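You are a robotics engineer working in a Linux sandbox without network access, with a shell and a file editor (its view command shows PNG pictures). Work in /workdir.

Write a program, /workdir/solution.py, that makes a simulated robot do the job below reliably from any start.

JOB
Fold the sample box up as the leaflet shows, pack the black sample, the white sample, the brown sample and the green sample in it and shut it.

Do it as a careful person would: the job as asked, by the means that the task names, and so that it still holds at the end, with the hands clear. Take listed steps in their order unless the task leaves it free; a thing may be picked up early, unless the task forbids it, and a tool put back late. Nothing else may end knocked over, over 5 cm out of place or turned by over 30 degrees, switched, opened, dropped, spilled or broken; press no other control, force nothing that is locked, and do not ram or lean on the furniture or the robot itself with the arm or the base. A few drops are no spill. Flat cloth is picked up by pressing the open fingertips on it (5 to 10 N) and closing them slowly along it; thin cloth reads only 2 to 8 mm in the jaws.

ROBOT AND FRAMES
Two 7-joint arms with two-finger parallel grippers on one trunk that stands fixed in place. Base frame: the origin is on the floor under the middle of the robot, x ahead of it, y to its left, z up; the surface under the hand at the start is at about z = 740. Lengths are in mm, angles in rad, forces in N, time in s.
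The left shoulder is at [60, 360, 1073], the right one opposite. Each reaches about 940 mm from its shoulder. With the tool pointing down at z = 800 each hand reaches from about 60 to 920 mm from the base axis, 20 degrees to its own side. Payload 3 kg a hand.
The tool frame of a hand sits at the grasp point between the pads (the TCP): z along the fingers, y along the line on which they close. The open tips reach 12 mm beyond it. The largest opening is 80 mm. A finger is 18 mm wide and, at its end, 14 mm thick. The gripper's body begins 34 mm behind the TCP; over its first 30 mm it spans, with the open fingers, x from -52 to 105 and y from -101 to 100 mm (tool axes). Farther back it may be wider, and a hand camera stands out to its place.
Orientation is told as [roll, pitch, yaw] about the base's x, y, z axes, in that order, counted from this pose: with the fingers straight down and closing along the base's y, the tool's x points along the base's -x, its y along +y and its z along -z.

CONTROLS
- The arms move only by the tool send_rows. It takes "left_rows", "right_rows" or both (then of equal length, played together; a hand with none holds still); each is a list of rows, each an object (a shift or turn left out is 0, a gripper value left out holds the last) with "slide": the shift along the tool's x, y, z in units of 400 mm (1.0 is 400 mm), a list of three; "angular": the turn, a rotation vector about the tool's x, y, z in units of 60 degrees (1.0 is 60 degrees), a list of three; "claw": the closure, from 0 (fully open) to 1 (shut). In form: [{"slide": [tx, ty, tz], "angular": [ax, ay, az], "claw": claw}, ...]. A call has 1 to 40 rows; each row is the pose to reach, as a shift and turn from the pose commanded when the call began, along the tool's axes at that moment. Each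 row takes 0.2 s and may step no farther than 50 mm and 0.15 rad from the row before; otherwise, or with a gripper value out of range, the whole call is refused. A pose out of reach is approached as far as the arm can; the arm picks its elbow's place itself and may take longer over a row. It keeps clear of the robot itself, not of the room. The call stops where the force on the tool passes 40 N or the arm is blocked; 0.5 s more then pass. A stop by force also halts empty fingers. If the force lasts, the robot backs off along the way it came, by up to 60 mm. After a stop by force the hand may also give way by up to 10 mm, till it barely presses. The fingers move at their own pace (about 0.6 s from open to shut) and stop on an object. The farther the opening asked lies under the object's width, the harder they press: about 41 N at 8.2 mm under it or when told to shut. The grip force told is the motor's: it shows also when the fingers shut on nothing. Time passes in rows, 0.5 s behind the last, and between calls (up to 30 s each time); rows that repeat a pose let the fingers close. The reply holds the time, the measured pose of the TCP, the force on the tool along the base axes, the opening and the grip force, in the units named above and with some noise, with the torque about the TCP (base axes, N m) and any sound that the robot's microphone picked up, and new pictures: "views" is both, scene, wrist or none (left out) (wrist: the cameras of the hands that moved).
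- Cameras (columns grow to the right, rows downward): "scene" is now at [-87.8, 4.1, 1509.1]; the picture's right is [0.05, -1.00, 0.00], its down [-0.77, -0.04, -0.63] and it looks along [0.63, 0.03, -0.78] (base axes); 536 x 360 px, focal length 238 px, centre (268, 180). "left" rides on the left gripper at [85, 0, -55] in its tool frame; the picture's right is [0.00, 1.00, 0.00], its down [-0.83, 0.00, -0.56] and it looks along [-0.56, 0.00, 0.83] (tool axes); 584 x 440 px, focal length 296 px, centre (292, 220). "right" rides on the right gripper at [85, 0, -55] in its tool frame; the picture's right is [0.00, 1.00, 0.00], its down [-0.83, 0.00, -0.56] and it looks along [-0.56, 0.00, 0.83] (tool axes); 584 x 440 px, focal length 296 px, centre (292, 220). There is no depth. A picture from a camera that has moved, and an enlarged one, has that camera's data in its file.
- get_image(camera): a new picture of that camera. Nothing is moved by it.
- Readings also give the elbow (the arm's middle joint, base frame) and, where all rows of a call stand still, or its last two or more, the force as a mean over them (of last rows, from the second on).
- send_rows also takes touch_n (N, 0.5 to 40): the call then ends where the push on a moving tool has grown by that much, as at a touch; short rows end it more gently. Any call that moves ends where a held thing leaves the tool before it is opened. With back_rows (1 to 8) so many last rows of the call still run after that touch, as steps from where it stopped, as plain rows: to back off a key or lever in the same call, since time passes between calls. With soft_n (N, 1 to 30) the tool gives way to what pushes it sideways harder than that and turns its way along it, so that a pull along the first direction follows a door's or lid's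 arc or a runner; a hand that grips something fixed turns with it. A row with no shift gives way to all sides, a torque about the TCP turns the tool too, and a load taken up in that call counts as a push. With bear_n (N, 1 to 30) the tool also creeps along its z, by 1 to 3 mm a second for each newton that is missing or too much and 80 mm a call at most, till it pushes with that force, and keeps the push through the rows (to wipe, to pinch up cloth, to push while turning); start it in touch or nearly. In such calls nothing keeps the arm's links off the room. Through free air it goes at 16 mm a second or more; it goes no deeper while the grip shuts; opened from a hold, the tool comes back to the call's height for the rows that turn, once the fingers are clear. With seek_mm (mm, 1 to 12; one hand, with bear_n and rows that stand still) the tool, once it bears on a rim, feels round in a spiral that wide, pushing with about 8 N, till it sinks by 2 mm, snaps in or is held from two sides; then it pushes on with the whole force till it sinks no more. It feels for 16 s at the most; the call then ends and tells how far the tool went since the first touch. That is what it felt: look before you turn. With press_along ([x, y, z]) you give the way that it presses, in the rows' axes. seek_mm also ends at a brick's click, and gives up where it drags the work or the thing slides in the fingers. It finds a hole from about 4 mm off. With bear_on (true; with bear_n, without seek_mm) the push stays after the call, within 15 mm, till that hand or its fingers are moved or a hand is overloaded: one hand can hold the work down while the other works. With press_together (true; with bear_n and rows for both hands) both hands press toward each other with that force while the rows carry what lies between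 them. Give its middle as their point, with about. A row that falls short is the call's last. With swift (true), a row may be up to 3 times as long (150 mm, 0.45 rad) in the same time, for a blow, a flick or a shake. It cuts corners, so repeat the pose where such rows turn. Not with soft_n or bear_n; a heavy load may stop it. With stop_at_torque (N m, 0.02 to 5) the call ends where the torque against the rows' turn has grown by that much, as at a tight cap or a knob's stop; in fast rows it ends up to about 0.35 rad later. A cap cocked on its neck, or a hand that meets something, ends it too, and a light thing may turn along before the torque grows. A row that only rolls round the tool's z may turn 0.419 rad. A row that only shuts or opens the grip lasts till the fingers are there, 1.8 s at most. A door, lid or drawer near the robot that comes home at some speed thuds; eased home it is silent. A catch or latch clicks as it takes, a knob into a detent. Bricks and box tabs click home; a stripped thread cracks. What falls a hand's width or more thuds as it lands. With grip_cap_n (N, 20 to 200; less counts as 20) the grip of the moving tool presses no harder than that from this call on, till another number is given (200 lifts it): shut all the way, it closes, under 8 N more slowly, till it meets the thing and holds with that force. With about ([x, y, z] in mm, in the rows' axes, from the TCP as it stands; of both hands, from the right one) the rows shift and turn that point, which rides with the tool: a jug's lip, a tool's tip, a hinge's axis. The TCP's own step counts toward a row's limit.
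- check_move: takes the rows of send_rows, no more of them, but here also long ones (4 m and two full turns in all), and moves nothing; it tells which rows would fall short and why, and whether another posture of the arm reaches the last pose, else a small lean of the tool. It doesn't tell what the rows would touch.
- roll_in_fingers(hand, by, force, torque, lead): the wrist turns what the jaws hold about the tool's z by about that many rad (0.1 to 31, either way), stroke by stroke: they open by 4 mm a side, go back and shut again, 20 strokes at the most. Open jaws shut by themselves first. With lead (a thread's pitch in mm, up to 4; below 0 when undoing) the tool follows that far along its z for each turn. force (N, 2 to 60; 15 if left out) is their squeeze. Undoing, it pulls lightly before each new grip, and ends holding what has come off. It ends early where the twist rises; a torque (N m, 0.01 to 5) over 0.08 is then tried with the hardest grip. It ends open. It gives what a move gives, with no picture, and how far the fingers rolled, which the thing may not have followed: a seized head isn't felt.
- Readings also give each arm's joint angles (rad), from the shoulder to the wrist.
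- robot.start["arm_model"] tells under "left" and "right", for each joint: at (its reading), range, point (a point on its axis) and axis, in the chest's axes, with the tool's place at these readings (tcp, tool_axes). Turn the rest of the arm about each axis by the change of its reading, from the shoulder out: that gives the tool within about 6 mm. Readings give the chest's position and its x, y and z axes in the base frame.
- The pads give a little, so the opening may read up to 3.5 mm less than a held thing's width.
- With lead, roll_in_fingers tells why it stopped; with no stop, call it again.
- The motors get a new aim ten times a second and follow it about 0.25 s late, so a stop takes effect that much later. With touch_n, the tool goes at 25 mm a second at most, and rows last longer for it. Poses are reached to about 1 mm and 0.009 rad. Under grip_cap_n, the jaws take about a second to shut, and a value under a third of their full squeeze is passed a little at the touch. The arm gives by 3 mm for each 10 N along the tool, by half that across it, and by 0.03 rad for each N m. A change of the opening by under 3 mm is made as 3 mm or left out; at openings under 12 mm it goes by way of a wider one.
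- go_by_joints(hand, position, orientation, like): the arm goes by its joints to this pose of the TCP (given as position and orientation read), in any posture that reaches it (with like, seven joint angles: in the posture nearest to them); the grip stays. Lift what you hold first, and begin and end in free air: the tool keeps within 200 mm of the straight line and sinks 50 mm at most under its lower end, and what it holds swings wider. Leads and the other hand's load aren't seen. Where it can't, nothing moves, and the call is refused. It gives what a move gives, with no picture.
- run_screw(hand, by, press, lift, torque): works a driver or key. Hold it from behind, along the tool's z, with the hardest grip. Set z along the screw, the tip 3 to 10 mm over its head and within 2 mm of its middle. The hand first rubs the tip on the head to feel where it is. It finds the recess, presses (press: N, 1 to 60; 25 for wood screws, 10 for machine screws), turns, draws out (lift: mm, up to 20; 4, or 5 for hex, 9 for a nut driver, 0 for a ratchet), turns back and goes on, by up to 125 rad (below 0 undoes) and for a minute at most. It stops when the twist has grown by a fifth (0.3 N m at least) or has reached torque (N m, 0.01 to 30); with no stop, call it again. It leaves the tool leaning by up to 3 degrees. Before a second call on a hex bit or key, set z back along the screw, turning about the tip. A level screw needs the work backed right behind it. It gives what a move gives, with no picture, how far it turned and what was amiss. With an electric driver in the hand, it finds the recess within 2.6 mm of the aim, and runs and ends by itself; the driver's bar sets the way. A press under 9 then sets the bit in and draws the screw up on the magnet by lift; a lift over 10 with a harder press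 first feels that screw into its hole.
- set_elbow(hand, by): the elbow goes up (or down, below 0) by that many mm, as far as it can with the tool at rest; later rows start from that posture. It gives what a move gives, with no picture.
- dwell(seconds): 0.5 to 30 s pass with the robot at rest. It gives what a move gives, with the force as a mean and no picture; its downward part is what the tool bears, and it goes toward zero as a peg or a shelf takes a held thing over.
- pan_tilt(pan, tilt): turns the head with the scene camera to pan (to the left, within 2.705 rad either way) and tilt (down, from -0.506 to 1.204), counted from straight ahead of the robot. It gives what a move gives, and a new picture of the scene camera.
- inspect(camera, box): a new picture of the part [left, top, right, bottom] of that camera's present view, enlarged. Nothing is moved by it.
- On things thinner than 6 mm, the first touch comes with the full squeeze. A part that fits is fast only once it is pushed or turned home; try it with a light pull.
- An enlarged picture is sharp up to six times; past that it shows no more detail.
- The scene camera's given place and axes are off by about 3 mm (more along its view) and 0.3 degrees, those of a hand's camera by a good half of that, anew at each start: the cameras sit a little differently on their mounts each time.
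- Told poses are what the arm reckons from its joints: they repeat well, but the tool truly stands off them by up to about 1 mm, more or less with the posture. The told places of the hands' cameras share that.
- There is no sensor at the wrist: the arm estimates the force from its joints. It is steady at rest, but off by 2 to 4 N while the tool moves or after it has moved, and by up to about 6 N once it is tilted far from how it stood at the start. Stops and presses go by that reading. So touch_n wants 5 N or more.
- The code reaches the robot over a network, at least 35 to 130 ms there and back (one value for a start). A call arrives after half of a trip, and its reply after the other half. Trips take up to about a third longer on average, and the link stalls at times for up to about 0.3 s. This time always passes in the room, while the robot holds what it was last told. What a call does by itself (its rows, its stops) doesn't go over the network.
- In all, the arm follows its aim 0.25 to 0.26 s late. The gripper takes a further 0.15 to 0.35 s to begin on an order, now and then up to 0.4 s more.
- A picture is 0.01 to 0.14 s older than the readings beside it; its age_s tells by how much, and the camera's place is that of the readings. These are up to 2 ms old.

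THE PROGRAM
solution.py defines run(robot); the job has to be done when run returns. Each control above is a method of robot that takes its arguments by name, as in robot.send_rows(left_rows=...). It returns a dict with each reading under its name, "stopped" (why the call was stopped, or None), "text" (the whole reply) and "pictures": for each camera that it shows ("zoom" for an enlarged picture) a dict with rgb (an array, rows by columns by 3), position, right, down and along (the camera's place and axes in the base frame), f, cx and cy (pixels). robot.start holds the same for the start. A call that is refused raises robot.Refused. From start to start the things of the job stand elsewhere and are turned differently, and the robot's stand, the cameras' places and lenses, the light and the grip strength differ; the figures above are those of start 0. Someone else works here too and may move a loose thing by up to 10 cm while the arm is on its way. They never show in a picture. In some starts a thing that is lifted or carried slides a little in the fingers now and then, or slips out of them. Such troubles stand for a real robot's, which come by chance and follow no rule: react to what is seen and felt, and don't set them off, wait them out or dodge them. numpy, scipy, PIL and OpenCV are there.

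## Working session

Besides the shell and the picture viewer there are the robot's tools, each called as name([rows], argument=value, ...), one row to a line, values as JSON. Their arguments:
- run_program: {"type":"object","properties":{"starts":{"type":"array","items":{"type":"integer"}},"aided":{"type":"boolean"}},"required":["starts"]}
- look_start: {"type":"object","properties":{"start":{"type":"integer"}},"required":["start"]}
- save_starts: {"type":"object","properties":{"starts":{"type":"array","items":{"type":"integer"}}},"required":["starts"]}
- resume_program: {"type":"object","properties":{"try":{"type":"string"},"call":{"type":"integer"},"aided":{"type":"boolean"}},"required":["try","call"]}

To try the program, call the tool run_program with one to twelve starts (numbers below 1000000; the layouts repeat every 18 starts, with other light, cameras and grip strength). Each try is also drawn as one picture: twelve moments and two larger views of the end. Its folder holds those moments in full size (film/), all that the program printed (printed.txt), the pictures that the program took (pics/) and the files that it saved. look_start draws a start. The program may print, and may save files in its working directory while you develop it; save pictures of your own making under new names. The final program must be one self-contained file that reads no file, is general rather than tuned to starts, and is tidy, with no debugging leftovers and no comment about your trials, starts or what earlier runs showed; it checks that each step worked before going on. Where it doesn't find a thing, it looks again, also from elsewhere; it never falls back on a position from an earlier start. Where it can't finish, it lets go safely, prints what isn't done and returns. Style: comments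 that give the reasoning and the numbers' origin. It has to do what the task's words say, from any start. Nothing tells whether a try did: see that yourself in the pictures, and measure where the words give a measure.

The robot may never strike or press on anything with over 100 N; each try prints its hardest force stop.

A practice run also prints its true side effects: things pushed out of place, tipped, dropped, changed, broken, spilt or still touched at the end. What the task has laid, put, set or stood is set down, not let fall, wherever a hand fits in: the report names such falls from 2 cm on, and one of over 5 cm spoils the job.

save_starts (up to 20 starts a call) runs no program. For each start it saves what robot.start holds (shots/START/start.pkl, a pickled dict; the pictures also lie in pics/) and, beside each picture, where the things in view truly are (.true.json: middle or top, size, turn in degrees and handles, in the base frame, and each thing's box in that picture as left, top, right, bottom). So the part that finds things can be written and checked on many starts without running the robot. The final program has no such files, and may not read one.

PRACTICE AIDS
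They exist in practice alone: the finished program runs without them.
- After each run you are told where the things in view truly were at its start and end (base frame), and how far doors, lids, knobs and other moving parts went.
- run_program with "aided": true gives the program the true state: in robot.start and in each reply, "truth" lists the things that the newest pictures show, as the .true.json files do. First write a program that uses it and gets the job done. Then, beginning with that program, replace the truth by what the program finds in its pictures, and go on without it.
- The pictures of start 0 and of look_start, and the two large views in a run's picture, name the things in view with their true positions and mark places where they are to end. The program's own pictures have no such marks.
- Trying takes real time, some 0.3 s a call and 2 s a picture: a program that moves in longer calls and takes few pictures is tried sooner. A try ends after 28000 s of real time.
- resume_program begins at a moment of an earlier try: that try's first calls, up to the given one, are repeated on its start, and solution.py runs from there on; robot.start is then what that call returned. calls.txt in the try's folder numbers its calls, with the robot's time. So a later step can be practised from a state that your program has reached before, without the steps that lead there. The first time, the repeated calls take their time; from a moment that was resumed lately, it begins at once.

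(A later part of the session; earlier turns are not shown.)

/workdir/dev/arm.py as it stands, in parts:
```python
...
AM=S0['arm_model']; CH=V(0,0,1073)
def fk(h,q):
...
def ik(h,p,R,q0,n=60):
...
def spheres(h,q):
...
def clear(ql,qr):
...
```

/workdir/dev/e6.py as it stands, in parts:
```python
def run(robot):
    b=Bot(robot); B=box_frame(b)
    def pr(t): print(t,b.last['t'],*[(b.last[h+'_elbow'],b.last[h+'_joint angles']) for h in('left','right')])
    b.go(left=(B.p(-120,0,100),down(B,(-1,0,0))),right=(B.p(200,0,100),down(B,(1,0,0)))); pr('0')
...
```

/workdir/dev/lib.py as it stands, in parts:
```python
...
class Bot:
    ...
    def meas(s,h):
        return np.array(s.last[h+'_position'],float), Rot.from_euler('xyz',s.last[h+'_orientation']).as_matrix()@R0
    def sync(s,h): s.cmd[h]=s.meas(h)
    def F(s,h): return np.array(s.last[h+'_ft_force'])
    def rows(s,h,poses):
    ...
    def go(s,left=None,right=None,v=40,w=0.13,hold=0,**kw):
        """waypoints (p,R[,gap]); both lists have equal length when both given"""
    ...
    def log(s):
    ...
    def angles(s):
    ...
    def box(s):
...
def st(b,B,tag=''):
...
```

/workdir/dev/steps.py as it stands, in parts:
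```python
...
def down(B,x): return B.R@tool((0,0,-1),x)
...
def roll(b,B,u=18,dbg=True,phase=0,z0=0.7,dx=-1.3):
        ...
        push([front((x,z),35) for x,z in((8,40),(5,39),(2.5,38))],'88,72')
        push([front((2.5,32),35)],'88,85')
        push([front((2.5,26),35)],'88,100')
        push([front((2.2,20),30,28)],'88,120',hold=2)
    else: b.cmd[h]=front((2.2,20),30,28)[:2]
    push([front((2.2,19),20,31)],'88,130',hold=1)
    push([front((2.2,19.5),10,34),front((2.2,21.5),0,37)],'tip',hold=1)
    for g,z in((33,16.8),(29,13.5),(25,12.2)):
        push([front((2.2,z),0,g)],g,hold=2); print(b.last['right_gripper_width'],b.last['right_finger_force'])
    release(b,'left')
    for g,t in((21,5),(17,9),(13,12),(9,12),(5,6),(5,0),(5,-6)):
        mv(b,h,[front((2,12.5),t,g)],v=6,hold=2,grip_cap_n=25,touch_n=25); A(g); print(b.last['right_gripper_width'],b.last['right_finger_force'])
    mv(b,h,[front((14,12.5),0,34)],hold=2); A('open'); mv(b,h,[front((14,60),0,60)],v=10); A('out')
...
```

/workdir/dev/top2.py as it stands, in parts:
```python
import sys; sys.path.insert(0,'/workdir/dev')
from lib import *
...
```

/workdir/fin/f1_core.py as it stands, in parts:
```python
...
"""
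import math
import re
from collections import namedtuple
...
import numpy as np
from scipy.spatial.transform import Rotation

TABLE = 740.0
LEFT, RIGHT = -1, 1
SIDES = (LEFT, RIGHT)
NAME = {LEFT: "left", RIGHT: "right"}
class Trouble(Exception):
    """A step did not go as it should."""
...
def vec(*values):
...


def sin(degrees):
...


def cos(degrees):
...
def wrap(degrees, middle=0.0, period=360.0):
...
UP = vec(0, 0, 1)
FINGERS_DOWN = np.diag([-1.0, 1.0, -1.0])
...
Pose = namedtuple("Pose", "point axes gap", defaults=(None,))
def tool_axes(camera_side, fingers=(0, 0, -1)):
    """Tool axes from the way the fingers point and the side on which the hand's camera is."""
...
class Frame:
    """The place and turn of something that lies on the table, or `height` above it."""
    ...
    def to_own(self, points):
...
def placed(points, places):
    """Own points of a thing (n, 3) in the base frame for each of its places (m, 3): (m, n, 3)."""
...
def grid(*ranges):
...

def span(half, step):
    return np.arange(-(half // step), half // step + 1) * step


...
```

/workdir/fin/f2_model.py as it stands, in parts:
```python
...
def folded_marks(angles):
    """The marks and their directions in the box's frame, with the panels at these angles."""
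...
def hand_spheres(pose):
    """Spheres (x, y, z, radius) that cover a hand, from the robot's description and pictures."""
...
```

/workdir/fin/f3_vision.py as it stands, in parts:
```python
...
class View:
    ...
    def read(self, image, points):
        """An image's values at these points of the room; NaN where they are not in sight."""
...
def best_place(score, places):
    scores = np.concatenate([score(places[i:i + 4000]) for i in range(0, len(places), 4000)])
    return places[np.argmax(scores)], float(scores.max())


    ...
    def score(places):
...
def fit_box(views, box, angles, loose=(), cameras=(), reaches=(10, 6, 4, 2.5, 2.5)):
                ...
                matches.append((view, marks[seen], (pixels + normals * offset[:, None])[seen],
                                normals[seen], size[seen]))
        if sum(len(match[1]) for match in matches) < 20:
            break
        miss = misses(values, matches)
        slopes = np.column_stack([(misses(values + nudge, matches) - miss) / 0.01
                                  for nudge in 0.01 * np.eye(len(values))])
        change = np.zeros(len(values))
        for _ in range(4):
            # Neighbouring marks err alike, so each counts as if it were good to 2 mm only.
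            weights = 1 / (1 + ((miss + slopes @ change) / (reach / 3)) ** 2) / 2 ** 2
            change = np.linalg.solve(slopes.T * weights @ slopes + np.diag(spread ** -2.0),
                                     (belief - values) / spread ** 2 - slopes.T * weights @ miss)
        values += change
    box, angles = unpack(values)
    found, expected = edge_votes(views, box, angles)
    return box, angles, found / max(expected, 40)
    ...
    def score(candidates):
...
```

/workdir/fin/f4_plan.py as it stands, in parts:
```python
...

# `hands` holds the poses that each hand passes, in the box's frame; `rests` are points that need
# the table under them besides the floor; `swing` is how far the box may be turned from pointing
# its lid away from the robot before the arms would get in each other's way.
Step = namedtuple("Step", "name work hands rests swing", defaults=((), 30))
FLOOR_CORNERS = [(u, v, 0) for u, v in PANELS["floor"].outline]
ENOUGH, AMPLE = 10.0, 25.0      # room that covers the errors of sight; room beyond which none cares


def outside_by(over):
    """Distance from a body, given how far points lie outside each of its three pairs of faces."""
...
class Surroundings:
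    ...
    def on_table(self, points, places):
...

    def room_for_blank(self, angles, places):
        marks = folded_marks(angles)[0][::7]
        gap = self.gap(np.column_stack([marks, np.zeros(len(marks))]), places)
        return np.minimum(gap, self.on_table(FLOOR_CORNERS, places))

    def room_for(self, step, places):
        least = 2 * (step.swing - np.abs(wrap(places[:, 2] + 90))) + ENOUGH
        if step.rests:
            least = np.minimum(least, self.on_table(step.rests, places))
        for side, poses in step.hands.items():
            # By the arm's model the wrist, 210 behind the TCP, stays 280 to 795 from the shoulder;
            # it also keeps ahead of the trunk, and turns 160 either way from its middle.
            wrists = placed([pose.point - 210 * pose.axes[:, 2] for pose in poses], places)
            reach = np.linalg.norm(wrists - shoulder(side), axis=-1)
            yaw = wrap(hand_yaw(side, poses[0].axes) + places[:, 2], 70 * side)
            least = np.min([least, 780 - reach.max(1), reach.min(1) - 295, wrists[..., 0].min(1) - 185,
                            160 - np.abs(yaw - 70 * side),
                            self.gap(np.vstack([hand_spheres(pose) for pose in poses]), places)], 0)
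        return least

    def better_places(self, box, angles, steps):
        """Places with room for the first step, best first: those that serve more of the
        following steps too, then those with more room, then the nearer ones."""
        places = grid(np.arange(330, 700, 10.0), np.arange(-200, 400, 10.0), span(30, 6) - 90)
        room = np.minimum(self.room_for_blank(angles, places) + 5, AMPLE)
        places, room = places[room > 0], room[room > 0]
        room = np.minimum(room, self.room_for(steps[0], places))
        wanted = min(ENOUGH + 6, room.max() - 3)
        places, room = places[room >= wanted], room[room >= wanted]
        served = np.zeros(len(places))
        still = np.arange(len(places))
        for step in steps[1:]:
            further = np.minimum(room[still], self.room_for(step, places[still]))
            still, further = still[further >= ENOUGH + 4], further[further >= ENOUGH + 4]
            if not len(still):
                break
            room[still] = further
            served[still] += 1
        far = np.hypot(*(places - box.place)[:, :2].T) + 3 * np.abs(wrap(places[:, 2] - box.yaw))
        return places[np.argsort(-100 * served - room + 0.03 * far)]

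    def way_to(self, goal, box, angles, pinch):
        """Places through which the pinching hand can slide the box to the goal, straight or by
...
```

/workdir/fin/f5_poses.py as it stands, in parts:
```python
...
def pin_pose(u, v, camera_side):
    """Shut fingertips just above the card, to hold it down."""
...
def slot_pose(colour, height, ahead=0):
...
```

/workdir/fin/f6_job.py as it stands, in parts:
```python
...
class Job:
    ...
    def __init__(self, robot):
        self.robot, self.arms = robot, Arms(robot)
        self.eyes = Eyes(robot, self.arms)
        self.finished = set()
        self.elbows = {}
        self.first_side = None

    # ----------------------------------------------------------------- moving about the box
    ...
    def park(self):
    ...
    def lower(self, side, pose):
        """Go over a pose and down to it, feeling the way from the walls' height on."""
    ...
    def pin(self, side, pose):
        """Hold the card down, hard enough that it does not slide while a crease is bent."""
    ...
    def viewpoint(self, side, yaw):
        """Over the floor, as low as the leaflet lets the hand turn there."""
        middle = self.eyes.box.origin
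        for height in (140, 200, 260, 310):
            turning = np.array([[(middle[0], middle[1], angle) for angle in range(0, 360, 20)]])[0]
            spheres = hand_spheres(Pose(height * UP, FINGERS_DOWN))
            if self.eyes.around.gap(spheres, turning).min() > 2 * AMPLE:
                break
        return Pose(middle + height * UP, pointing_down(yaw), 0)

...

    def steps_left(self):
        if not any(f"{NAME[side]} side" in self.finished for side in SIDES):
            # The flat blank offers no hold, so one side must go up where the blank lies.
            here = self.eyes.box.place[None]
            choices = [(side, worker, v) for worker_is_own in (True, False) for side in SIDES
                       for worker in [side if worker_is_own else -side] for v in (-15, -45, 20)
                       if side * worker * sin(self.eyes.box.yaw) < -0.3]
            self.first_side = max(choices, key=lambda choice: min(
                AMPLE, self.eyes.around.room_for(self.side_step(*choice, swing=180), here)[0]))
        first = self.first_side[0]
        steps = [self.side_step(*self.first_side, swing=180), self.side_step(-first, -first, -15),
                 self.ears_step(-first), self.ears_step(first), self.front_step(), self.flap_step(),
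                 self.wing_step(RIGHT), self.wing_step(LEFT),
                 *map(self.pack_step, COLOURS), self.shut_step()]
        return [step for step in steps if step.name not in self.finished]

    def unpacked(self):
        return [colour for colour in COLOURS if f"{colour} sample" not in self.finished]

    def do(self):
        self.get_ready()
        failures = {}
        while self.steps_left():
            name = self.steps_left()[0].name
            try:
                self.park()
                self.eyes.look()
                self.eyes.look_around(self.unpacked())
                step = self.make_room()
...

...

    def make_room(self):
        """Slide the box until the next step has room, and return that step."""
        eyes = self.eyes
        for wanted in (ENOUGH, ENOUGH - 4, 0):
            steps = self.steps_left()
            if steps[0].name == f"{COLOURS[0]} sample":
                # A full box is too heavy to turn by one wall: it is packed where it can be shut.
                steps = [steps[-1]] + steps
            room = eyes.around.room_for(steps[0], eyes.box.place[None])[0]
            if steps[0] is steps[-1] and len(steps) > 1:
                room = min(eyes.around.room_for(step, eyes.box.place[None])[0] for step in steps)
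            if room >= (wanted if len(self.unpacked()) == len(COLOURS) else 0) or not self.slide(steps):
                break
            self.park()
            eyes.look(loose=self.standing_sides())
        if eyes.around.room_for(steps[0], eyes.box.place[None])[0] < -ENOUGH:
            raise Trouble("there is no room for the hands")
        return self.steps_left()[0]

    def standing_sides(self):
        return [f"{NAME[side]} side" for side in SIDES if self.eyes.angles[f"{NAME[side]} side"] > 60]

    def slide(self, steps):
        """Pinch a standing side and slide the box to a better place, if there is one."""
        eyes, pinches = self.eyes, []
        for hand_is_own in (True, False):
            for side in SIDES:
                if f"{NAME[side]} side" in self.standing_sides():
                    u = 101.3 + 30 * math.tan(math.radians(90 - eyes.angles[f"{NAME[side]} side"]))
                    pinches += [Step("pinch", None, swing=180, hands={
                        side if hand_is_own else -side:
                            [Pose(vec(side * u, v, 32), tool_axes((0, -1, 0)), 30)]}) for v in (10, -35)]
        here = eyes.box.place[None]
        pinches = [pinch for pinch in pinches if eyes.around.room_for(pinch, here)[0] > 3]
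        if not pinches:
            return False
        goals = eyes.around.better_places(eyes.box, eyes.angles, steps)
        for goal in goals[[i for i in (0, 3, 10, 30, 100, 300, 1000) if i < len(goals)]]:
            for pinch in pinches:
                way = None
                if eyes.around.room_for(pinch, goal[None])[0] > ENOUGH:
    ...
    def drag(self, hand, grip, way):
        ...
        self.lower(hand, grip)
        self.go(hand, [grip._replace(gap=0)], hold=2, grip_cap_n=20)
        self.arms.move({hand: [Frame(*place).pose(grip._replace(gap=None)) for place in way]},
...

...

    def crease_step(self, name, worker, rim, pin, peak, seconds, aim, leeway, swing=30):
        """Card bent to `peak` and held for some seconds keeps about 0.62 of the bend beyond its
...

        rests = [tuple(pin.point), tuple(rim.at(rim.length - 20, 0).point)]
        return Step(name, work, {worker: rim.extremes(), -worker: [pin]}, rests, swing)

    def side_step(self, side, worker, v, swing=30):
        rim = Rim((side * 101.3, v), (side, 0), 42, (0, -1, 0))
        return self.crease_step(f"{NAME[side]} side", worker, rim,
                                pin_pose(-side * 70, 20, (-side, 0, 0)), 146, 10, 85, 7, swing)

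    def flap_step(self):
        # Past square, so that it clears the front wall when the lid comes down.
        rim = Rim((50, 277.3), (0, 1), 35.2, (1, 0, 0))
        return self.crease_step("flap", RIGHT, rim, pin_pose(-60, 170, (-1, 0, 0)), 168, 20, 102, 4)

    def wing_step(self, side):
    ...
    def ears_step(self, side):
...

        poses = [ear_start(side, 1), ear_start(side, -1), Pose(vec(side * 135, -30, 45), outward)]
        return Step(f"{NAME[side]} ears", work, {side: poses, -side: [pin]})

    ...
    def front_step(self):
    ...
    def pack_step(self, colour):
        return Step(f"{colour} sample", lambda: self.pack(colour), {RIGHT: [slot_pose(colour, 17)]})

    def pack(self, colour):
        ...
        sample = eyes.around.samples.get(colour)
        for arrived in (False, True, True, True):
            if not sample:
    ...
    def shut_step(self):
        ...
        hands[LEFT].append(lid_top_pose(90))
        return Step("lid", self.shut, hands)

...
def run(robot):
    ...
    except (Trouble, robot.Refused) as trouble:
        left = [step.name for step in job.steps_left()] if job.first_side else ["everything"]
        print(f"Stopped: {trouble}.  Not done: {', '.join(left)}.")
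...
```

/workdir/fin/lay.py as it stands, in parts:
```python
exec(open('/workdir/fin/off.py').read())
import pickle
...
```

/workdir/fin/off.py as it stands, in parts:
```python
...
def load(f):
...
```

View /workdir/pics/a.png

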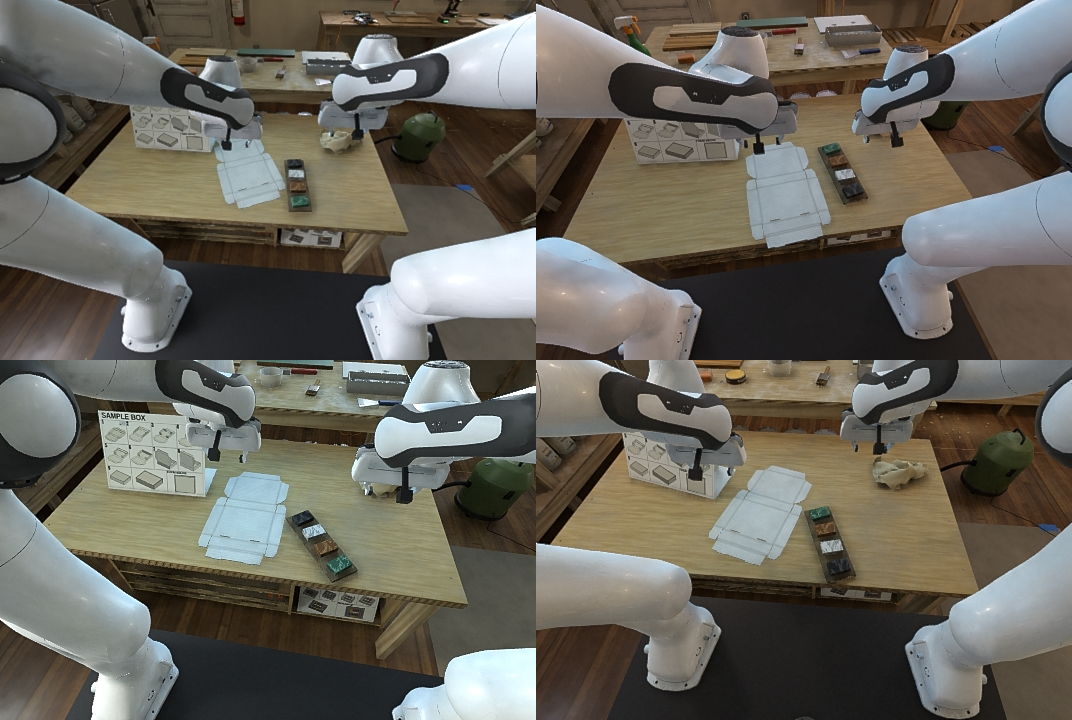

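```bash
cd /workdir/fin; cat > mock.py <<'E'
# offline logic test: kinematics only, eyes replaced by the truth
import sys,pickle,importlib.util
sys.path.insert(0,'/workdir/dev')
import arm as K
exec(open('/workdir/fin/off.py').read())
LAY=json.load(open('/workdir/fin/layouts.json'))
if LAY['11']['leaflet'][0]<600: LAY['11']['leaflet']=[870,490,-80]
class Mock:
    class Refused(Exception): pass
    def __init__(s,n):
        s.start=pickle.load(open('/workdir/shots/%d/start.pkl'%n,'rb'))
        s.q={h:np.array(s.start[h+'_joint angles']) for h in('left','right')}
        s.p={h:(vec(*s.start[h+'_position']),Rotation.from_euler('xyz',s.start[h+'_orientation']).as_matrix()@FINGERS_DOWN) for h in s.q}
        s.g={'left':80,'right':80}; s.t=0; s.n=0; s.log=[]; s.tag='ready'; s.leaf=Frame(*LAY[str(n)]['leaflet']); s.text=''
    def rd(s):
        d={'stopped':None,'text':s.text,'t':s.t}
        for h in s.q:
            d[h+'_position']=s.p[h][0]; d[h+'_orientation']=Rotation.from_matrix(s.p[h][1]@FINGERS_DOWN).as_euler('xyz'); d[h+'_ft_force']=[0,0,0]
            d[h+'_gripper_width']=45 if s.g[h]==0 and 'sample' in s.tag else s.g[h]; d[h+'_joint angles']=s.q[h]; d[h+'_elbow']=K.fk(h,s.q[h])[2][3]
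        return d
    def leafgap(s,h):
        S=K.spheres(h,s.q[h]); u,v,z=s.leaf.to_own(S[:,:3]).T
        bp=(-LEAFLET[1]/2-v)*cos(27)+z*sin(27)
        return (outside_by(np.stack([abs(u)-210,z-265,np.maximum(bp,v-96)],-1))-S[:,3]).min()
    def send_rows(s,left_rows=None,right_rows=None,**kw):
        W={h:r for h,r in(('left',left_rows),('right',right_rows)) if r}; P0=dict(s.p); s.n+=1
        s.text='heard: click, click' if kw.get('grip_cap_n')==200 and s.tag=='front wall' else ''
        for i in range(len(next(iter(W.values())))):
            err=0
            for h in W:
                r=W[h][i]; p,R=P0[h]
                s.p[h]=(p+R@vec(*r['slide'])*400,R@Rotation.from_rotvec(vec(*r['angular'])*np.pi/3).as_matrix())
                s.q[h],e=K.ik(h,*s.p[h],s.q[h],12); err=max(err,e)
                if 'claw' in r: s.g[h]=80*(1-r['claw'])
            lim,jl=min((min(s.q[h][j]-K.AM[h]['range'][j][0],K.AM[h]['range'][j][1]-s.q[h][j]),h[0]+str(j+1)) for h in W for j in range(7))
            s.t+=.2; s.log.append((s.tag,s.n,*K.clear(s.q['left'],s.q['right']),err,lim,jl,min(s.leafgap(h) for h in W)))
        s.t+=.6
        return s.rd()
    def go_by_joints(s,hand,position,orientation,like=None):
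        p=vec(*position); R=Rotation.from_euler('xyz',orientation).as_matrix()@FINGERS_DOWN
        s.q[hand],e=K.ik(hand,p,R,like); s.p[hand]=(p,R); s.t+=3
        return s.rd()
    def dwell(s,seconds): s.t+=seconds; return s.rd()
    def report(s):
        out=[]
        for tg in dict.fromkeys(l[0] for l in s.log):
            L=[l for l in s.log if l[0]==tg]; m=min(L,key=lambda l:l[2]); e=max(l[4] for l in L); lim=min(l[5:7] for l in L); lf=min(L,key=lambda l:l[7])
            w=(' ARM%.0f(%d,%d)@%d'%(m[2],*m[3],m[1]) if m[2]<15 else '')+(' REACH%.0f'%(e*300) if e>0.005 else '')+(' LIM%.2f%s'%lim if lim[0]<0.08 else '')+(' LEAF%.0f@%d'%(lf[7],lf[1]) if lf[7]<15 else '')
            if w: out.append(tg+':'+w)
        return 't=%.0f '%s.t+' | '.join(out)
def trial(n):
    L=LAY[str(n)]; r=Mock(n); job=Job(r); E=job.eyes; notes=[]
    def look(hands=(),scan=(),loose=()): return []
    def find_blank(): E.box=Frame(*L['box']); E.around.edge=Frame(L['edge'],100,0)
    def look_around(colours):
        S=np.array(L['samples'],float); d=S[3]-S[0]
        E.around.leaflet=Frame(*L['leaflet']); E.around.board=Frame(*S[:,:2].mean(0),np.degrees(np.arctan2(d[1],d[0]))-90)
        E.around.samples={c:Frame(*q,12) for c,q in zip(COLOURS,S) if c in colours}
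    E.look=look; E.find_blank=find_blank; E.look_around=look_around; E.turn_head=lambda *a:None; E.from_hand=lambda s:None
    E.close_look_at=lambda c,near:near
    for k in ('check_packed','check_shut'): setattr(job,k,lambda *a:None)
    globals()['fit_box']=lambda views,box,angles,*a,**k:(box,angles,1)
    def seat(side,rim,newtons):
        job.lower(side,rim.at(rim.length-20,7)); job.go(side,[rim.at(rim.length+10,7),rim.at(rim.length,1)]); return rim.length-2.5,1.2
    job.seat=seat
    mr,dr=job.make_room,job.drag
    def make_room():
        r.tag='slide'; t=time.time(); st=mr(); r.tag=st.name
        room=E.around.room_for(st,E.box.place[None])[0]
        if room<ENOUGH: notes.append('[%s room %.0f]'%(st.name,room))
        if time.time()-t>8: notes.append('(%.0fs)'%(time.time()-t))
        return st
    def drag(hand,grip,way):
        notes.append('before %s: %s@%.0f,%.0f ->%s'%(job.steps_left()[0].name,NAME[hand][0],*grip.point[:2],np.round(way[-1]).astype(int))); dr(hand,grip,way)
    job.make_room,job.drag=make_room,drag
    try: job.do()
    except Trouble as t: notes.append('STOP '+str(t))
    print(n,L['box'],job.first_side,'; '.join(notes),'\n      ',r.report(),flush=True)
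for a in sys.argv[1:]: trial(int(a))
E
export OMP_NUM_THREADS=1 OPENBLAS_NUM_THREADS=1; time python3 mock.py 16 0
```

```text
16 [426.0, 20.0, -92.0] (-1, -1, -15) before right side: l@-104,10 ->[ 420   40 -102]; before black sample: l@-104,10 ->[380  30 -96] 
       t=648 ready: LIM0.00r3 | left side: ARM14(33,50)@18 | right side: ARM14(50,40)@42 LIM0.01r3 | left ears: ARM-20(19,12)@79 LIM0.06l4 | front wall: ARM10(12,19)@116 REACH10 LIM0.00r3 | flap: ARM-21(12,12)@128 | right wing: ARM3(12,12)@144
Trouble with the right side: there is no room for the hands
Trouble with the right side: there is no room for the hands
Trouble with the right side: there is no room for the hands
Trouble with the right side: there is no room for the hands
Trouble with the right side: there is no room for the hands
0 [507.0, 115.0, 32.0] (-1, 1, -15) STOP the right side failed five times 
       t=87 ready: LIM0.00l1 | left side: ARM14(50,33)@18
real	1m21.297s
user	1m9.509s
sys	0m11.314s
```

```bash
cd /workdir/fin; cat > t4.py <<'E'
exec(open('/workdir/fin/off.py').read())
import pickle
LAY=json.load(open('/workdir/fin/layouts.json'))
LAY['11']['leaflet']=[870,490,-80]
def setup(n):
    L=LAY[str(n)]
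    job=Job(type('R',(),{'start':pickle.load(open('/workdir/shots/%d/start.pkl'%n,'rb'))})); E=job.eyes
    E.box=Frame(*L['box']); E.around.edge=Frame(L['edge'],100,0)
    S=np.array(L['samples'],float); d=S[3]-S[0]
    E.around.leaflet=Frame(*L['leaflet']); E.around.board=Frame(*S[:,:2].mean(0),np.degrees(np.arctan2(d[1],d[0]))-90)
    E.around.samples={c:Frame(*q,12) for c,q in zip(COLOURS,S)}
    return job
if __name__=='__main__':
  for n in range(18):
    job=setup(n); E=job.eyes
    st=job.steps_left()
    print(n,job.first_side,' '.join('%s:%.0f'%(''.join(w[0] for w in s.name.split()),E.around.room_for(s,E.box.place[None])[0]) for s in st),'blank %.0f'%E.around.room_for_blank(E.angles,E.box.place[None])[0])
E
python3 t4.py
```

```text
0 (-1, 1, -15) ls:59 rs:-174 re:-174 le:-174 fw:-174 f:-174 rw:-174 lw:-174 bs:-174 ws:-174 bs:-174 gs:-174 l:-174 blank 10
1 (-1, -1, -15) ls:78 rs:46 re:46 le:34 fw:42 f:-81 rw:4 lw:17 bs:46 ws:46 bs:46 gs:46 l:-40 blank 6
2 (-1, -1, -15) ls:79 rs:48 re:48 le:-17 fw:48 f:-81 rw:18 lw:-49 bs:48 ws:48 bs:33 gs:48 l:-46 blank 66
3 (-1, -1, -15) ls:83 rs:7 re:58 le:33 fw:58 f:-79 rw:25 lw:-31 bs:58 ws:58 bs:58 gs:58 l:-43 blank 41
4 (-1, -1, -15) ls:82 rs:36 re:60 le:-3 fw:47 f:-117 rw:-34 lw:-43 bs:60 ws:60 bs:60 gs:60 l:-94 blank 15
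5 (-1, -1, -15) ls:54 rs:38 re:38 le:-12 fw:38 f:-86 rw:38 lw:-34 bs:12 ws:38 bs:-8 gs:38 l:-10 blank 11
6 (-1, -1, -15) ls:89 rs:56 re:45 le:25 fw:26 f:-164 rw:-18 lw:-72 bs:27 ws:56 bs:-9 gs:52 l:-48 blank 38
7 (1, 1, -45) rs:33 ls:22 le:3 re:-29 fw:63 f:-239 rw:-91 lw:-146 bs:-33 ws:28 bs:-72 gs:-14 l:-92 blank 8
8 (-1, -1, -15) ls:71 rs:-13 re:31 le:36 fw:58 f:-180 rw:-28 lw:-85 bs:54 ws:58 bs:11 gs:58 l:-62 blank 8
9 (-1, -1, -15) ls:74 rs:-12 re:12 le:3 fw:38 f:-204 rw:-48 lw:-106 bs:38 ws:38 bs:29 gs:38 l:-78 blank 2
10 (-1, -1, -15) ls:75 rs:1 re:12 le:15 fw:64 f:-202 rw:-50 lw:-107 bs:31 ws:64 bs:-12 gs:39 l:-61 blank 16
11 (-1, -1, -15) ls:40 rs:-2 re:-57 le:24 fw:24 f:-270 rw:-114 lw:-172 bs:24 ws:24 bs:-15 gs:11 l:-154 blank -46
12 (-1, -1, -15) ls:84 rs:23 re:22 le:43 fw:7 f:15 rw:23 lw:45 bs:58 ws:58 bs:58 gs:58 l:-10 blank 31
13 (-1, -1, -15) ls:88 rs:19 re:55 le:21 fw:54 f:-89 rw:10 lw:-36 bs:66 ws:66 bs:66 gs:66 l:-64 blank 36
14 (-1, -1, -15) ls:90 rs:27 re:58 le:58 fw:2 f:-59 rw:28 lw:36 bs:58 ws:58 bs:58 gs:58 l:40 blank 61
15 (-1, -1, -15) ls:112 rs:26 re:26 le:26 fw:22 f:26 rw:26 lw:12 bs:26 ws:26 bs:26 gs:26 l:18 blank 49
16 (-1, -1, -15) ls:82 rs:5 re:61 le:33 fw:28 f:4 rw:21 lw:37 bs:66 ws:66 bs:66 gs:66 l:-3 blank 43
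17 (-1, -1, -15) ls:85 rs:54 re:33 le:6 fw:-2 f:-28 rw:-11 lw:-14 bs:54 ws:54 bs:54 gs:54 l:-39 blank 5
```

```bash
cd /workdir/fin; cat > t5.py <<'E'
exec(open('/workdir/fin/t4.py').read().split("if __name__")[0])
job=setup(0); E=job.eyes; job.steps_left(); job.finished.add('left side'); E.angles['left side']=85
steps=job.steps_left(); here=E.box.place[None]
t=time.time(); G=E.around.better_places(E.box,E.angles,steps); print(len(G),G[[0,3,10,30]],time.time()-t)
for hand in SIDES:
  for cam in(-1,1):
    for v in(10,-35):
        p=Step('p',None,swing=180,hands={hand:[Pose(vec(-104,v,32),tool_axes((0,cam,0)),30)]})
        print(hand,cam,v,E.around.room_for(p,np.vstack([here,G[[0,3,10,30]]])),E.around.way_to(G[0],E.box,E.angles,p) is not None)
E
python3 t5.py; python3 - <<'E'
import cv2
im=cv2.imread('/workdir/runs/058_start0/pics/007_zoom.png'); cv2.imwrite('/workdir/pics/a.png',cv2.resize(im,None,fx=1.6,fy=1.6))
E
```

```text
159 [[ 510.  110. -102.]
 [ 500.  150. -114.]
 [ 470.  110.  -96.]
 [ 460.  110. -102.]] 4.452923059463501
-1 -1 10 [ -8. 102. 114.  96. 102.] False
-1 -1 -35 [ -8. 102. 114.  96. 102.] False
-1 1 10 [126.  38.  26.  44.  38.] False
-1 1 -35 [109.3  38.   26.   44.   38. ] False
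1 -1 10 [108.   28.6  -1.6  57.8  59.7] False
1 -1 -35 [108.   48.7   8.9  79.7  77.4] False
1 1 10 [32.  28.6 -1.6 56.  59.7] False
1 1 -35 [32.  48.7  8.9 56.  62. ] False
```

View /workdir/pics/a.png

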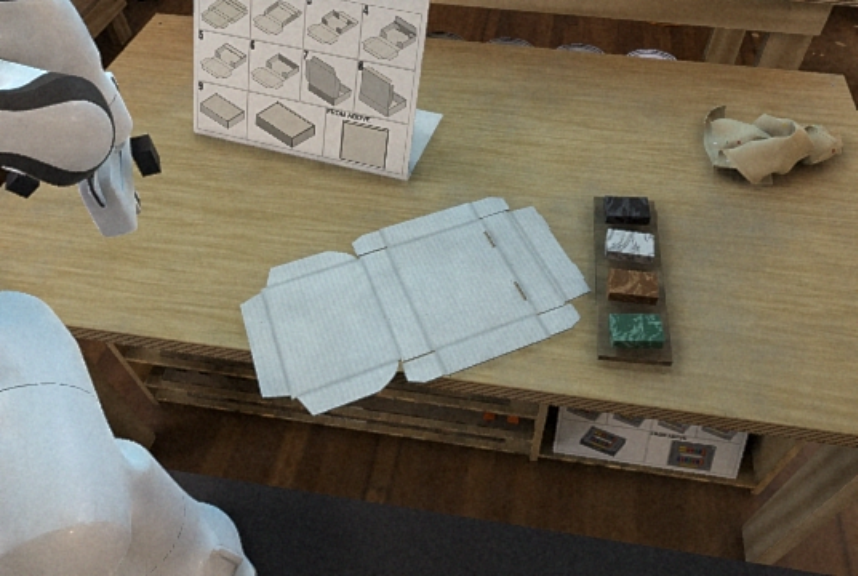

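```bash
cd /workdir/fin; python3 - <<'E'
import re
s=open('f4_plan.py').read()
i=s.index('    def room_for_blank'); j=s.index('    def room_for(self')
s=s[:i]+'''    def room_for_blank(self, angles, places):
        marks = folded_marks(angles)[0][MARKS[:, 2] > 0][::4]
        gap = self.gap(np.column_stack([marks, np.zeros(len(marks))]), places)
        # The lid may hang over the table's edge, but not as far as the robot's stand.
        return np.min([gap, self.on_table(FLOOR_CORNERS, places),
                       placed(marks, places)[..., 0].min(1) - 170], 0)

'''+s[j:]
i=s.index('    def better_places')
s=s[:i]+'''    def worth(self, steps, places):
        """100 for each step in a row that has room at a place, plus the least room among them."""
        room = np.minimum(self.room_for(steps[0], places), AMPLE)
        served = np.zeros(len(places))
        still = np.flatnonzero(room >= ENOUGH + SLIP)
        for step in steps[1:]:
            if len(still):
                further = np.minimum(room[still], self.room_for(step, places[still]))
                still, further = still[further >= ENOUGH + SLIP], further[further >= ENOUGH + SLIP]
                room[still] = further
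                served[still] += 1
        return 100 * served + room

    def plan_slide(self, box, angles, steps, pinches):
        """The pinch, and the places through which it slides the box, that best serve the coming
        steps: Dijkstra's search on a grid of places.  None if no better place can be reached."""
        start = vec(*box.place[:2], wrap(box.yaw, -90))
        limits = ((330, 700), (-200, 400), (-126, -54))
        ranges = [here + step * np.arange(min((low - here) // step, 0), max((high - here) // step, 0) + 1)
                  for here, step, (low, high) in zip(start, (10, 10, 6), limits)]
        places = grid(*ranges)
        first = np.argmin(np.linalg.norm(places - start, axis=1))
        blank = in_parts(lambda part: self.room_for_blank(angles, part), places)
        free = np.flatnonzero(blank >= min(blank[first], SLIP))
        places, blank, first = places[free], blank[free], np.searchsorted(free, first)
        worth = in_parts(lambda part: self.worth(steps, part), places) + np.minimum(blank - ENOUGH, 0)
        # Six degrees of turn count like 10 mm; neighbours are at most a cell's diagonal apart.
        cells = places / (10, 10, 6)
        a, b = cKDTree(cells).query_pairs(1.8, output_type="ndarray").T
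        best, plan = worth[first] + 1, None
        for pinch in pinches:
            room = np.minimum(blank, in_parts(lambda part: self.room_for(pinch, part), places))
            toll = 1 + (np.maximum(AMPLE - room, 0) / 10) ** 2
            usable = np.minimum(room[a], room[b]) >= min(room[first], SLIP)
            lengths = np.linalg.norm(cells[a] - cells[b], axis=1) * (toll[a] + toll[b]) / 2
            graph = csr_matrix((lengths[usable], (a[usable], b[usable])), (len(places),) * 2)
            far, before = dijkstra(graph, directed=False, indices=first, return_predecessors=True)
            gain = worth - 0.15 * far
            if gain.max() > best:
                way = [np.argmax(gain)]
                while way[-1] != first:
                    way.append(before[way[-1]])
                way = np.pad(places[way[::-1]], ((1, 1), (0, 0)), "edge")
                best, plan = gain.max() + 5, (pinch, uniform_filter1d(way, 3, axis=0, mode="nearest"))
        return plan
'''
s=s.replace('''ENOUGH, AMPLE = 10.0, 25.0      # room that covers the errors of sight; room beyond which none cares
''','''ENOUGH, AMPLE = 10.0, 25.0      # room that covers the errors of sight; room beyond which none cares
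SLIP = 5.0                      # how far the box creeps while a crease is bent
''')
open('f4_plan.py','w').write(s)

s=open('f1_core.py').read()
s=s.replace('''from scipy.spatial.transform import Rotation
''','''from scipy.ndimage import uniform_filter1d
from scipy.sparse import csr_matrix
from scipy.sparse.csgraph import dijkstra
from scipy.spatial import cKDTree
from scipy.spatial.transform import Rotation
''')
s=s.replace('''def span(half, step):''','''def in_parts(score, places):
    """Score many places a few thousand at a time, to spare memory."""
    return np.concatenate([score(places[i:i + 3000]) for i in range(0, len(places), 3000)])


def span(half, step):''')
open('f1_core.py','w').write(s)
s=open('f3_vision.py').read()
s=s.replace('''    scores = np.concatenate([score(places[i:i + 4000]) for i in range(0, len(places), 4000)])
''','''    scores = in_parts(score, places)
''')
open('f3_vision.py','w').write(s)

s=open('f6_job.py').read()
i=s.index('    def make_room'); j=s.index('    def drag(')
s=s[:i]+'''    def make_room(self):
        """Slide the box until the next step has room, and return that step."""
        eyes = self.eyes
        for wanted in (ENOUGH, ENOUGH - SLIP, 0):
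            steps = self.steps_left()
            # A full box is heavy to slide by one wall, so it is packed where it can be shut too.
            ahead = steps if steps[0].name.endswith("sample") else steps[:1]
            if len(self.unpacked()) < len(COLOURS):
                wanted = 0
            if min(map(self.room_here, ahead)) >= wanted or not self.slide(steps):
                break
            self.park()
            eyes.look(loose=self.standing_sides())
        if self.room_here(steps[0]) < -ENOUGH:
            raise Trouble("there is no room for the hands")
        return steps[0]

    def room_here(self, step):
        return self.eyes.around.room_for(step, self.eyes.box.place[None])[0]

    def standing_sides(self):
        return [f"{NAME[side]} side" for side in SIDES if self.eyes.angles[f"{NAME[side]} side"] > 60]

    def slide(self, steps):
        """Pinch a standing side and slide the box to a better place, if there is one."""
        eyes, pinches = self.eyes, []
        for own, side, v in itertools.product((1, -1), SIDES, (10, -35)):
            wall = f"{NAME[side]} side"
            if wall in self.standing_sides():
                u = 101.3 + 30 * math.tan(math.radians(90 - eyes.angles[wall]))
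                grip = Pose(vec(side * u, v, 32), tool_axes((0, -1, 0)), 30)
                pinches.append(Step("pinch", None, {own * side: [grip]}, swing=180))
        pinches = [pinch for pinch in pinches if self.room_here(pinch) > SLIP]
        plan = pinches and eyes.around.plan_slide(eyes.box, eyes.angles, steps, pinches)
        if plan:
            (hand, (grip,)), = plan[0].hands.items()
            self.drag(hand, grip, plan[1])
        return bool(plan)

'''+s[j:]
s=s.replace('''            turning = np.array([[(middle[0], middle[1], angle) for angle in range(0, 360, 20)]])[0]
            spheres = hand_spheres(Pose(height * UP, FINGERS_DOWN))
''','''            spheres = hand_spheres(Pose(height * UP, FINGERS_DOWN))
''').replace('''        middle = self.eyes.box.origin
        for height''','''        middle = self.eyes.box.origin
        turning = grid(middle[:1], middle[1:2], np.arange(0, 360, 20))
        for height''')
s=s.replace('for arrived in (False, True, True, True):','for _ in range(4):')
s=s.replace('''            here = self.eyes.box.place[None]
            choices''','''            choices''').replace('''min(
                AMPLE, self.eyes.around.room_for(self.side_step(*choice, swing=180), here)[0]))''','''min(
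                AMPLE, self.room_here(self.side_step(*choice, swing=180))))''')
open('f6_job.py','w').write(s)
s=open('f1_core.py').read().replace('import math\n','import itertools\nimport math\n'); open('f1_core.py','w').write(s)
E
cat > t6.py <<'E'
exec(open('/workdir/fin/t4.py').read().split("if __name__")[0])
LAY['11']['leaflet']=[900,540,-80]
for n in map(int,sys.argv[1:]):
    job=setup(n); E=job.eyes; notes=[]; job.park=lambda:None; E.look=lambda **k:None; t=time.time()
    def drag(hand,grip,way):
        notes.append('%s: %s@%.0f,%.0f ->%s n%d r%.0f'%(job.steps_left()[0].name,NAME[hand][0],*grip.point[:2],np.round(way[-1]).astype(int),len(way),E.around.room_for_blank(E.angles,way).min())); E.box=Frame(*way[-1])
    job.drag=drag
    while job.steps_left():
        E.around.samples={c:v for c,v in E.around.samples.items() if c in job.unpacked()}
        try: st=job.make_room()
        except Trouble as e: notes.append('STOP'); break
        r=job.room_here(st)
        if r<ENOUGH: notes.append('[%s %.0f]'%(st.name,r))
        job.finished.add(st.name)
        for k,a in {'left side':{'left side':85},'right side':{'right side':85},'left ears':{'left front ear':90,'left back ear':90},'right ears':{'right front ear':90,'right back ear':90},'front wall':{'front wall':90,'wall top':80,'inner wall':99},'flap':{'flap':102},'left wing':{'left wing':57},'right wing':{'right wing':57}}.items():
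            if k==st.name: E.angles.update(a)
    print(n,LAY[str(n)]['box'],'; '.join(notes),'%.0fs'%(time.time()-t),flush=True)
E
export OMP_NUM_THREADS=1 OPENBLAS_NUM_THREADS=1; (python3 t6.py 0 1 2 3 4 5 6 7 8 > /tmp/a.txt 2>&1 & python3 t6.py 9 10 11 12 13 14 15 16 17 >/tmp/b.txt 2>&1; wait); cat /tmp/a.txt /tmp/b.txt
```

```text
0 [507.0, 115.0, 32.0] right side: r@-104,-35 ->[477 295 -34] n22 r7; STOP 7s
1 [475.0, 21.0, -78.0] flap: l@-104,10 ->[ 435  -19 -102] n8 r5 2s
2 [479.0, 182.0, -101.0] left ears: l@-104,10 ->[ 439  172 -113] n7 r29 2s
3 [504.0, 85.0, -96.0] right side: l@-104,10 ->[ 464  115 -114] n7 r25; right wing: l@-104,10 ->[394  75 -90] n10 r18 4s
4 [528.0, 37.0, -85.0] left ears: l@-104,10 ->[518   7 -85] n6 r15; flap: l@-104,10 ->[388  47 -91] n16 r12; black sample: l@-104,10 ->[398 -23 -85] n10 r12 6s
5 [479.0, 236.0, -106.0] left ears: l@-104,10 ->[ 469  216 -112] n5 r18; flap: l@-104,10 ->[ 449 -204  -76] n72 r12 4s
6 [568.0, 156.0, -97.0] flap: l@-104,10 ->[ 528  196 -127] n8 r11; [flap -4]; right wing: l@-104,10 ->[ 508  166 -109] n8 r7; black sample: l@-104,10 ->[498 116 -91] n8 r7 8s
7 [602.0, 211.0, -92.0] left ears: l@-104,10 ->[ 612  201 -110] n6 r21; flap: l@-104,10 ->[ 522  321 -128] n16 r7; STOP 6s
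8 [525.0, 168.0, -84.0] right side: l@-104,10 ->[495 208 -96] n7 r7; flap: l@-104,10 ->[ 425  278 -120] n10 r12; left wing: l@-104,10 ->[425 118 -84] n19 r10 6s
9 [544.0, 128.0, -74.0] right side: l@-104,10 ->[494 148 -86] n8 r2; flap: l@-104,10 ->[ 424  208 -116] n10 r11; left wing: l@-104,10 ->[394 158 -92] n8 r11; black sample: l@-104,10 ->[ 514  148 -110] n15 r14 9s
10 [567.0, 161.0, -87.0] right side: l@-104,10 ->[557 161 -93] n4 r16; flap: l@-104,10 ->[ 477  241 -123] n11 r10; [flap 3]; right wing: l@-104,10 ->[ 457  211 -105] n7 r9; black sample: l@-104,10 ->[457 161 -93] n9 r9 10s
11 [594.0, 144.0, -67.0] right side: l@-104,10 ->[574 174 -97] n8 r-12; flap: l@-104,10 ->[ 464  224 -121] n14 r6; [flap 8]; right wing: l@-104,10 ->[ 454  214 -109] n6 r6 6s
12 [401.0, -12.0, -84.0] front wall: l@-104,10 ->[ 421   48 -108] n9 r29; left wing: l@-104,10 ->[371 -42 -84] n12 r36 4s
13 [498.0, 56.0, -88.0] flap: l@-104,10 ->[398  46 -94] n13 r15; black sample: l@-104,10 ->[ 428   76 -112] n7 r15 4s
14 [504.0, 33.0, -96.0] front wall: l@-104,10 ->[524  33 -84] n5 r36; flap: l@-104,10 ->[ 474   73 -114] n8 r7 4s
15 [459.0, 91.0, -112.0]  0s
16 [426.0, 20.0, -92.0] right side: l@-104,10 ->[426  30 -98] n4 r43; black sample: l@-104,10 ->[396   0 -92] n6 r73 4s
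17 [443.0, 110.0, -98.0] left ears: l@-104,10 ->[473 100 -92] n6 r26; flap: l@-104,10 ->[ 433  200 -116] n13 r21; left wing: l@-104,10 ->[433  20 -74] n21 r10 6s
```

```bash
cd /workdir/fin; python3 - <<'E'
s=open('f4_plan.py').read()
s=s.replace('''# `hands` holds the poses that each hand passes, in the box's frame; `rests` are points that need
# the table under them besides the floor; `swing` is how far the box may be turned from pointing
# its lid away from the robot before the arms would get in each other's way.
Step = namedtuple("Step", "name work hands rests swing", defaults=((), 30))
FLOOR_CORNERS = [(u, v, 0) for u, v in PANELS["floor"].outline]
''','''# One way to do a step of the job.  `hands` holds the poses that each hand passes, in the box's
# frame; `rests` are points that need the table under them; `swing` is how far the box may be
# turned from pointing its lid away from the robot before the arms get in each other's way.
Step = namedtuple("Step", "name work hands rests swing", defaults=((), 30))
FLOOR_CORNERS = [(u, v, 0) for u, v in PANELS["floor"].outline]
# With its lid lying open, the empty box balances about 50 behind the middle of its floor.
FOOTING = [(u, v, 0) for u in (-70, 70) for v in (-25, 110)]
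''')
s=s.replace('''        # The lid may hang over the table's edge, but not as far as the robot's stand.
        return np.min([gap, self.on_table(FLOOR_CORNERS, places),''','''        # Panels may hang over the table's edge, but not as far as the robot's stand.
        return np.min([gap, self.on_table(FOOTING, places),''')
i=s.index('    def worth'); j=s.index('    def plan_slide')
s=s[:i]+'''    def room_for_any(self, choices, places):
        return np.max([self.room_for(step, places) for step in choices], 0)

    def worth(self, steps, places):
        """100 for each step in a row that has room at a place, plus the least room among them."""
        room = np.minimum(self.room_for_any(steps[0], places), AMPLE)
        served = np.zeros(len(places))
        still = np.flatnonzero(room >= ENOUGH + SLIP)
        for choices in steps[1:]:
            if len(still):
                further = np.minimum(room[still], self.room_for_any(choices, places[still]))
                still, further = still[further >= ENOUGH + SLIP], further[further >= ENOUGH + SLIP]
                room[still] = further
                served[still] += 1
        return 100 * served + room

'''+s[j:]
s=s.replace("gain = worth - 0.15 * far","gain = worth - 0.15 * far - 2 * np.maximum(far - 60, 0)")
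open('f4_plan.py','w').write(s)

s=open('f6_job.py').read()
i=s.index('    def steps_left'); j=s.index('    def unpacked')
s=s[:i]+'''    def steps_left(self):
        """For each step that is still to do, the ways to do it, the preferred one first."""
        flat = [side for side in SIDES if f"{NAME[side]} side" not in self.finished]
        sides = [self.side_step(side, side, v) for v in (-15, -45, 20) for side in flat]
        if len(flat) == 2:
            # The flat blank offers no hold, so one side must go up however the blank is turned,
            # by the hand that is nearer to it.
            sides = [self.side_step(side, -side * int(np.sign(sin(self.eyes.box.yaw))), v)._replace(swing=180)
                     for v in (-15, -45, 20) for side in flat]
        steps = [sides, [self.ears_step(RIGHT)], [self.ears_step(LEFT)], [self.front_step()],
                 [self.flap_step(RIGHT), self.flap_step(LEFT)],
                 [self.wing_step(RIGHT)], [self.wing_step(LEFT)],
                 *([self.pack_step(colour)] for colour in COLOURS), [self.shut_step()]]
        return [choices for choices in steps if choices and choices[0].name not in self.finished]

'''+s[j:]
s=s.replace("            name = self.steps_left()[0].name\n","            name = self.steps_left()[0][0].name\n")
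s=s.replace('''            ahead = steps if steps[0].name.endswith("sample") else steps[:1]''','''            ahead = steps if steps[0][0].name.endswith("sample") else steps[:1]''')
s=s.replace('''        return steps[0]

    def room_here(self, step):
        return self.eyes.around.room_for(step, self.eyes.box.place[None])[0]
''','''        return max(steps[0], key=lambda step: min(self.room_here([step]), AMPLE))

    def room_here(self, choices):
        return self.eyes.around.room_for_any(choices, self.eyes.box.place[None])[0]
''')
s=s.replace("if self.room_here(pinch) > SLIP]","if self.room_here([pinch]) > SLIP]")
s=s.replace("peak, seconds, aim, leeway, swing=30):","peak, seconds, aim, leeway):").replace("-worker: [pin]}, rests, swing)","-worker: [pin]}, rests)")
s=s.replace("def side_step(self, side, worker, v, swing=30):","def side_step(self, side, worker, v):").replace("146, 10, 85, 7, swing)","146, 10, 85, 7)")
s=s.replace('''    def flap_step(self):
        # Past square, so that it clears the front wall when the lid comes down.
        rim = Rim((50, 277.3), (0, 1), 35.2, (1, 0, 0))
        return self.crease_step("flap", RIGHT, rim, pin_pose(-60, 170, (-1, 0, 0)), 168, 20, 102, 4)
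''','''    def flap_step(self, worker):
        # Past square, so that it clears the front wall when the lid comes down.
        rim = Rim((worker * 50, 277.3), (0, 1), 35.2, (worker, 0, 0))
        return self.crease_step("flap", worker, rim,
                                pin_pose(-worker * 60, 170, (-worker, 0, 0)), 168, 20, 102, 4)
''')
s=s.replace('''work, {side: poses, -side: [pin]})''','''work, {side: poses, -side: [pin]},
                    [tuple(pin.point), (side * 100, 0, 0)])''')
s=s.replace('''{RIGHT: [slot_pose(colour, 17)]})''','''{RIGHT: [slot_pose(colour, 17)]},
                    FLOOR_CORNERS)''')
s=s.replace('return Step("lid", self.shut, hands)','return Step("lid", self.shut, hands, FLOOR_CORNERS)')
s=s.replace("        self.first_side = None\n","")
s=s.replace('''[step.name for step in job.steps_left()] if job.first_side else ["everything"]''','''[choices[0].name for choices in job.steps_left()] if job.finished else ["everything"]''')
open('f6_job.py','w').write(s)
for f in('t6.py','mock.py'):
    s=open(f).read().replace('job.steps_left()[0].name','job.steps_left()[0][0].name').replace('job.room_here(st)','job.room_here([st])').replace('job.first_side,','')
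    s=s.replace("        job.finished.add(st.name)\n","        job.finished.add(st.name)\n        if st.name=='flap' or 'side' in st.name: notes.append(st.name[0]+'='+NAME[list(st.hands)[0]][0]+'%.0f'%list(st.hands.values())[0][0].point[1])\n")
    open(f,'w').write(s)
E
export OMP_NUM_THREADS=1 OPENBLAS_NUM_THREADS=1; (python3 t6.py 0 1 2 3 4 5 6 7 8 > /tmp/a.txt 2>&1 & python3 t6.py 9 10 11 12 13 14 15 16 17 >/tmp/b.txt 2>&1; wait); cat /tmp/a.txt /tmp/b.txt
```

```text
0 [507.0, 115.0, 32.0] l=r-15; right side: r@-104,10 ->[ 517  115 -106] n33 r5; r=r-15; flap: l@-104,10 ->[ 407  165 -112] n15 r5; f=r336; black sample: l@-104,10 ->[ 477  165 -106] n10 r18; white sample: l@-104,10 ->[447  25 -88] n17 r14 12s
1 [475.0, 21.0, -78.0] l=l-15; r=r-15; flap: l@-104,10 ->[ 435  -19 -102] n8 r5; f=r336 3s
2 [479.0, 182.0, -101.0] l=l-15; r=r-15; left ears: l@-104,10 ->[439  42 -77] n17 r14; f=l336 2s
3 [504.0, 85.0, -96.0] l=l-15; right side: l@-104,10 ->[ 464  115 -114] n7 r25; r=r-15; f=r336; right wing: l@-104,10 ->[404  75 -90] n9 r25 4s
4 [528.0, 37.0, -85.0] l=l-15; r=r-15; left ears: l@-104,10 ->[458 -63 -73] n13 r15; f=l336 2s
5 [479.0, 236.0, -106.0] l=l-15; r=r-15; left ears: l@-104,10 ->[ 449  226 -112] n7 r5; f=l336; right wing: l@-104,10 ->[ 509  166 -112] n11 r5 4s
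6 [568.0, 156.0, -97.0] l=l-15; r=r-15; flap: l@-104,10 ->[438 156 -97] n16 r14; f=l336; black sample: l@-104,10 ->[508  56 -85] n13 r14 4s
7 [602.0, 211.0, -92.0] r=r-45; l=l-15; right ears: l@-104,10 ->[ 612  201 -110] n6 r21; flap: l@-104,10 ->[ 442  271 -110] n20 r7; f=l336; black sample: l@-104,10 ->[502 161 -86] n14 r7; white sample: l@-104,10 ->[ 512  171 -104] n7 r5 10s
8 [525.0, 168.0, -84.0] l=l-15; right side: l@-104,10 ->[ 455  268 -114] n13 r7; r=r-15; f=l336; left wing: l@-104,10 ->[425 118 -84] n18 r10 4s
9 [544.0, 128.0, -74.0] l=l-15; right side: l@-104,10 ->[504 128 -80] n7 r2; r=r-45; flap: l@-104,10 ->[434  38 -68] n12 r9; f=l336; black sample: l@-104,10 ->[454  38 -68] n5 r9 7s
10 [567.0, 161.0, -87.0] l=l-15; r=r-45; flap: l@-104,10 ->[ 447  241 -111] n15 r16; f=l336; black sample: l@-104,10 ->[457 161 -93] n11 r37 4s
11 [594.0, 144.0, -67.0] l=l-15; right side: l@-104,10 ->[584 164 -97] n8 r-12; r=r-45; flap: l@-104,10 ->[ 454  204 -103] n16 r36; f=l336 5s
12 [401.0, -12.0, -84.0] l=l-15; r=r-45; front wall: l@-104,10 ->[ 421   48 -108] n9 r29; f=r336; left wing: l@-104,10 ->[371 -42 -84] n12 r36 4s
13 [498.0, 56.0, -88.0] l=l-15; r=r20; flap: l@-104,10 ->[408  36 -82] n12 r40; f=l336 2s
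14 [504.0, 33.0, -96.0] l=l-15; r=r-15; front wall: l@-104,10 ->[524  33 -84] n5 r36; flap: l@-104,10 ->[ 484   73 -114] n8 r36; f=r336 5s
15 [459.0, 91.0, -112.0] l=l-15; r=r-15; f=r336 0s
16 [426.0, 20.0, -92.0] l=l-15; r=r-45; flap: l@-104,10 ->[386  20 -92] n7 r44; f=r336 2s
17 [443.0, 110.0, -98.0] l=l-15; r=r-15; left ears: l@-104,10 ->[463  50 -80] n9 r26; f=l336; right wing: l@-104,10 ->[433  30 -68] n6 r29; black sample: l@-104,10 ->[433  20 -74] n4 r10 6s
```

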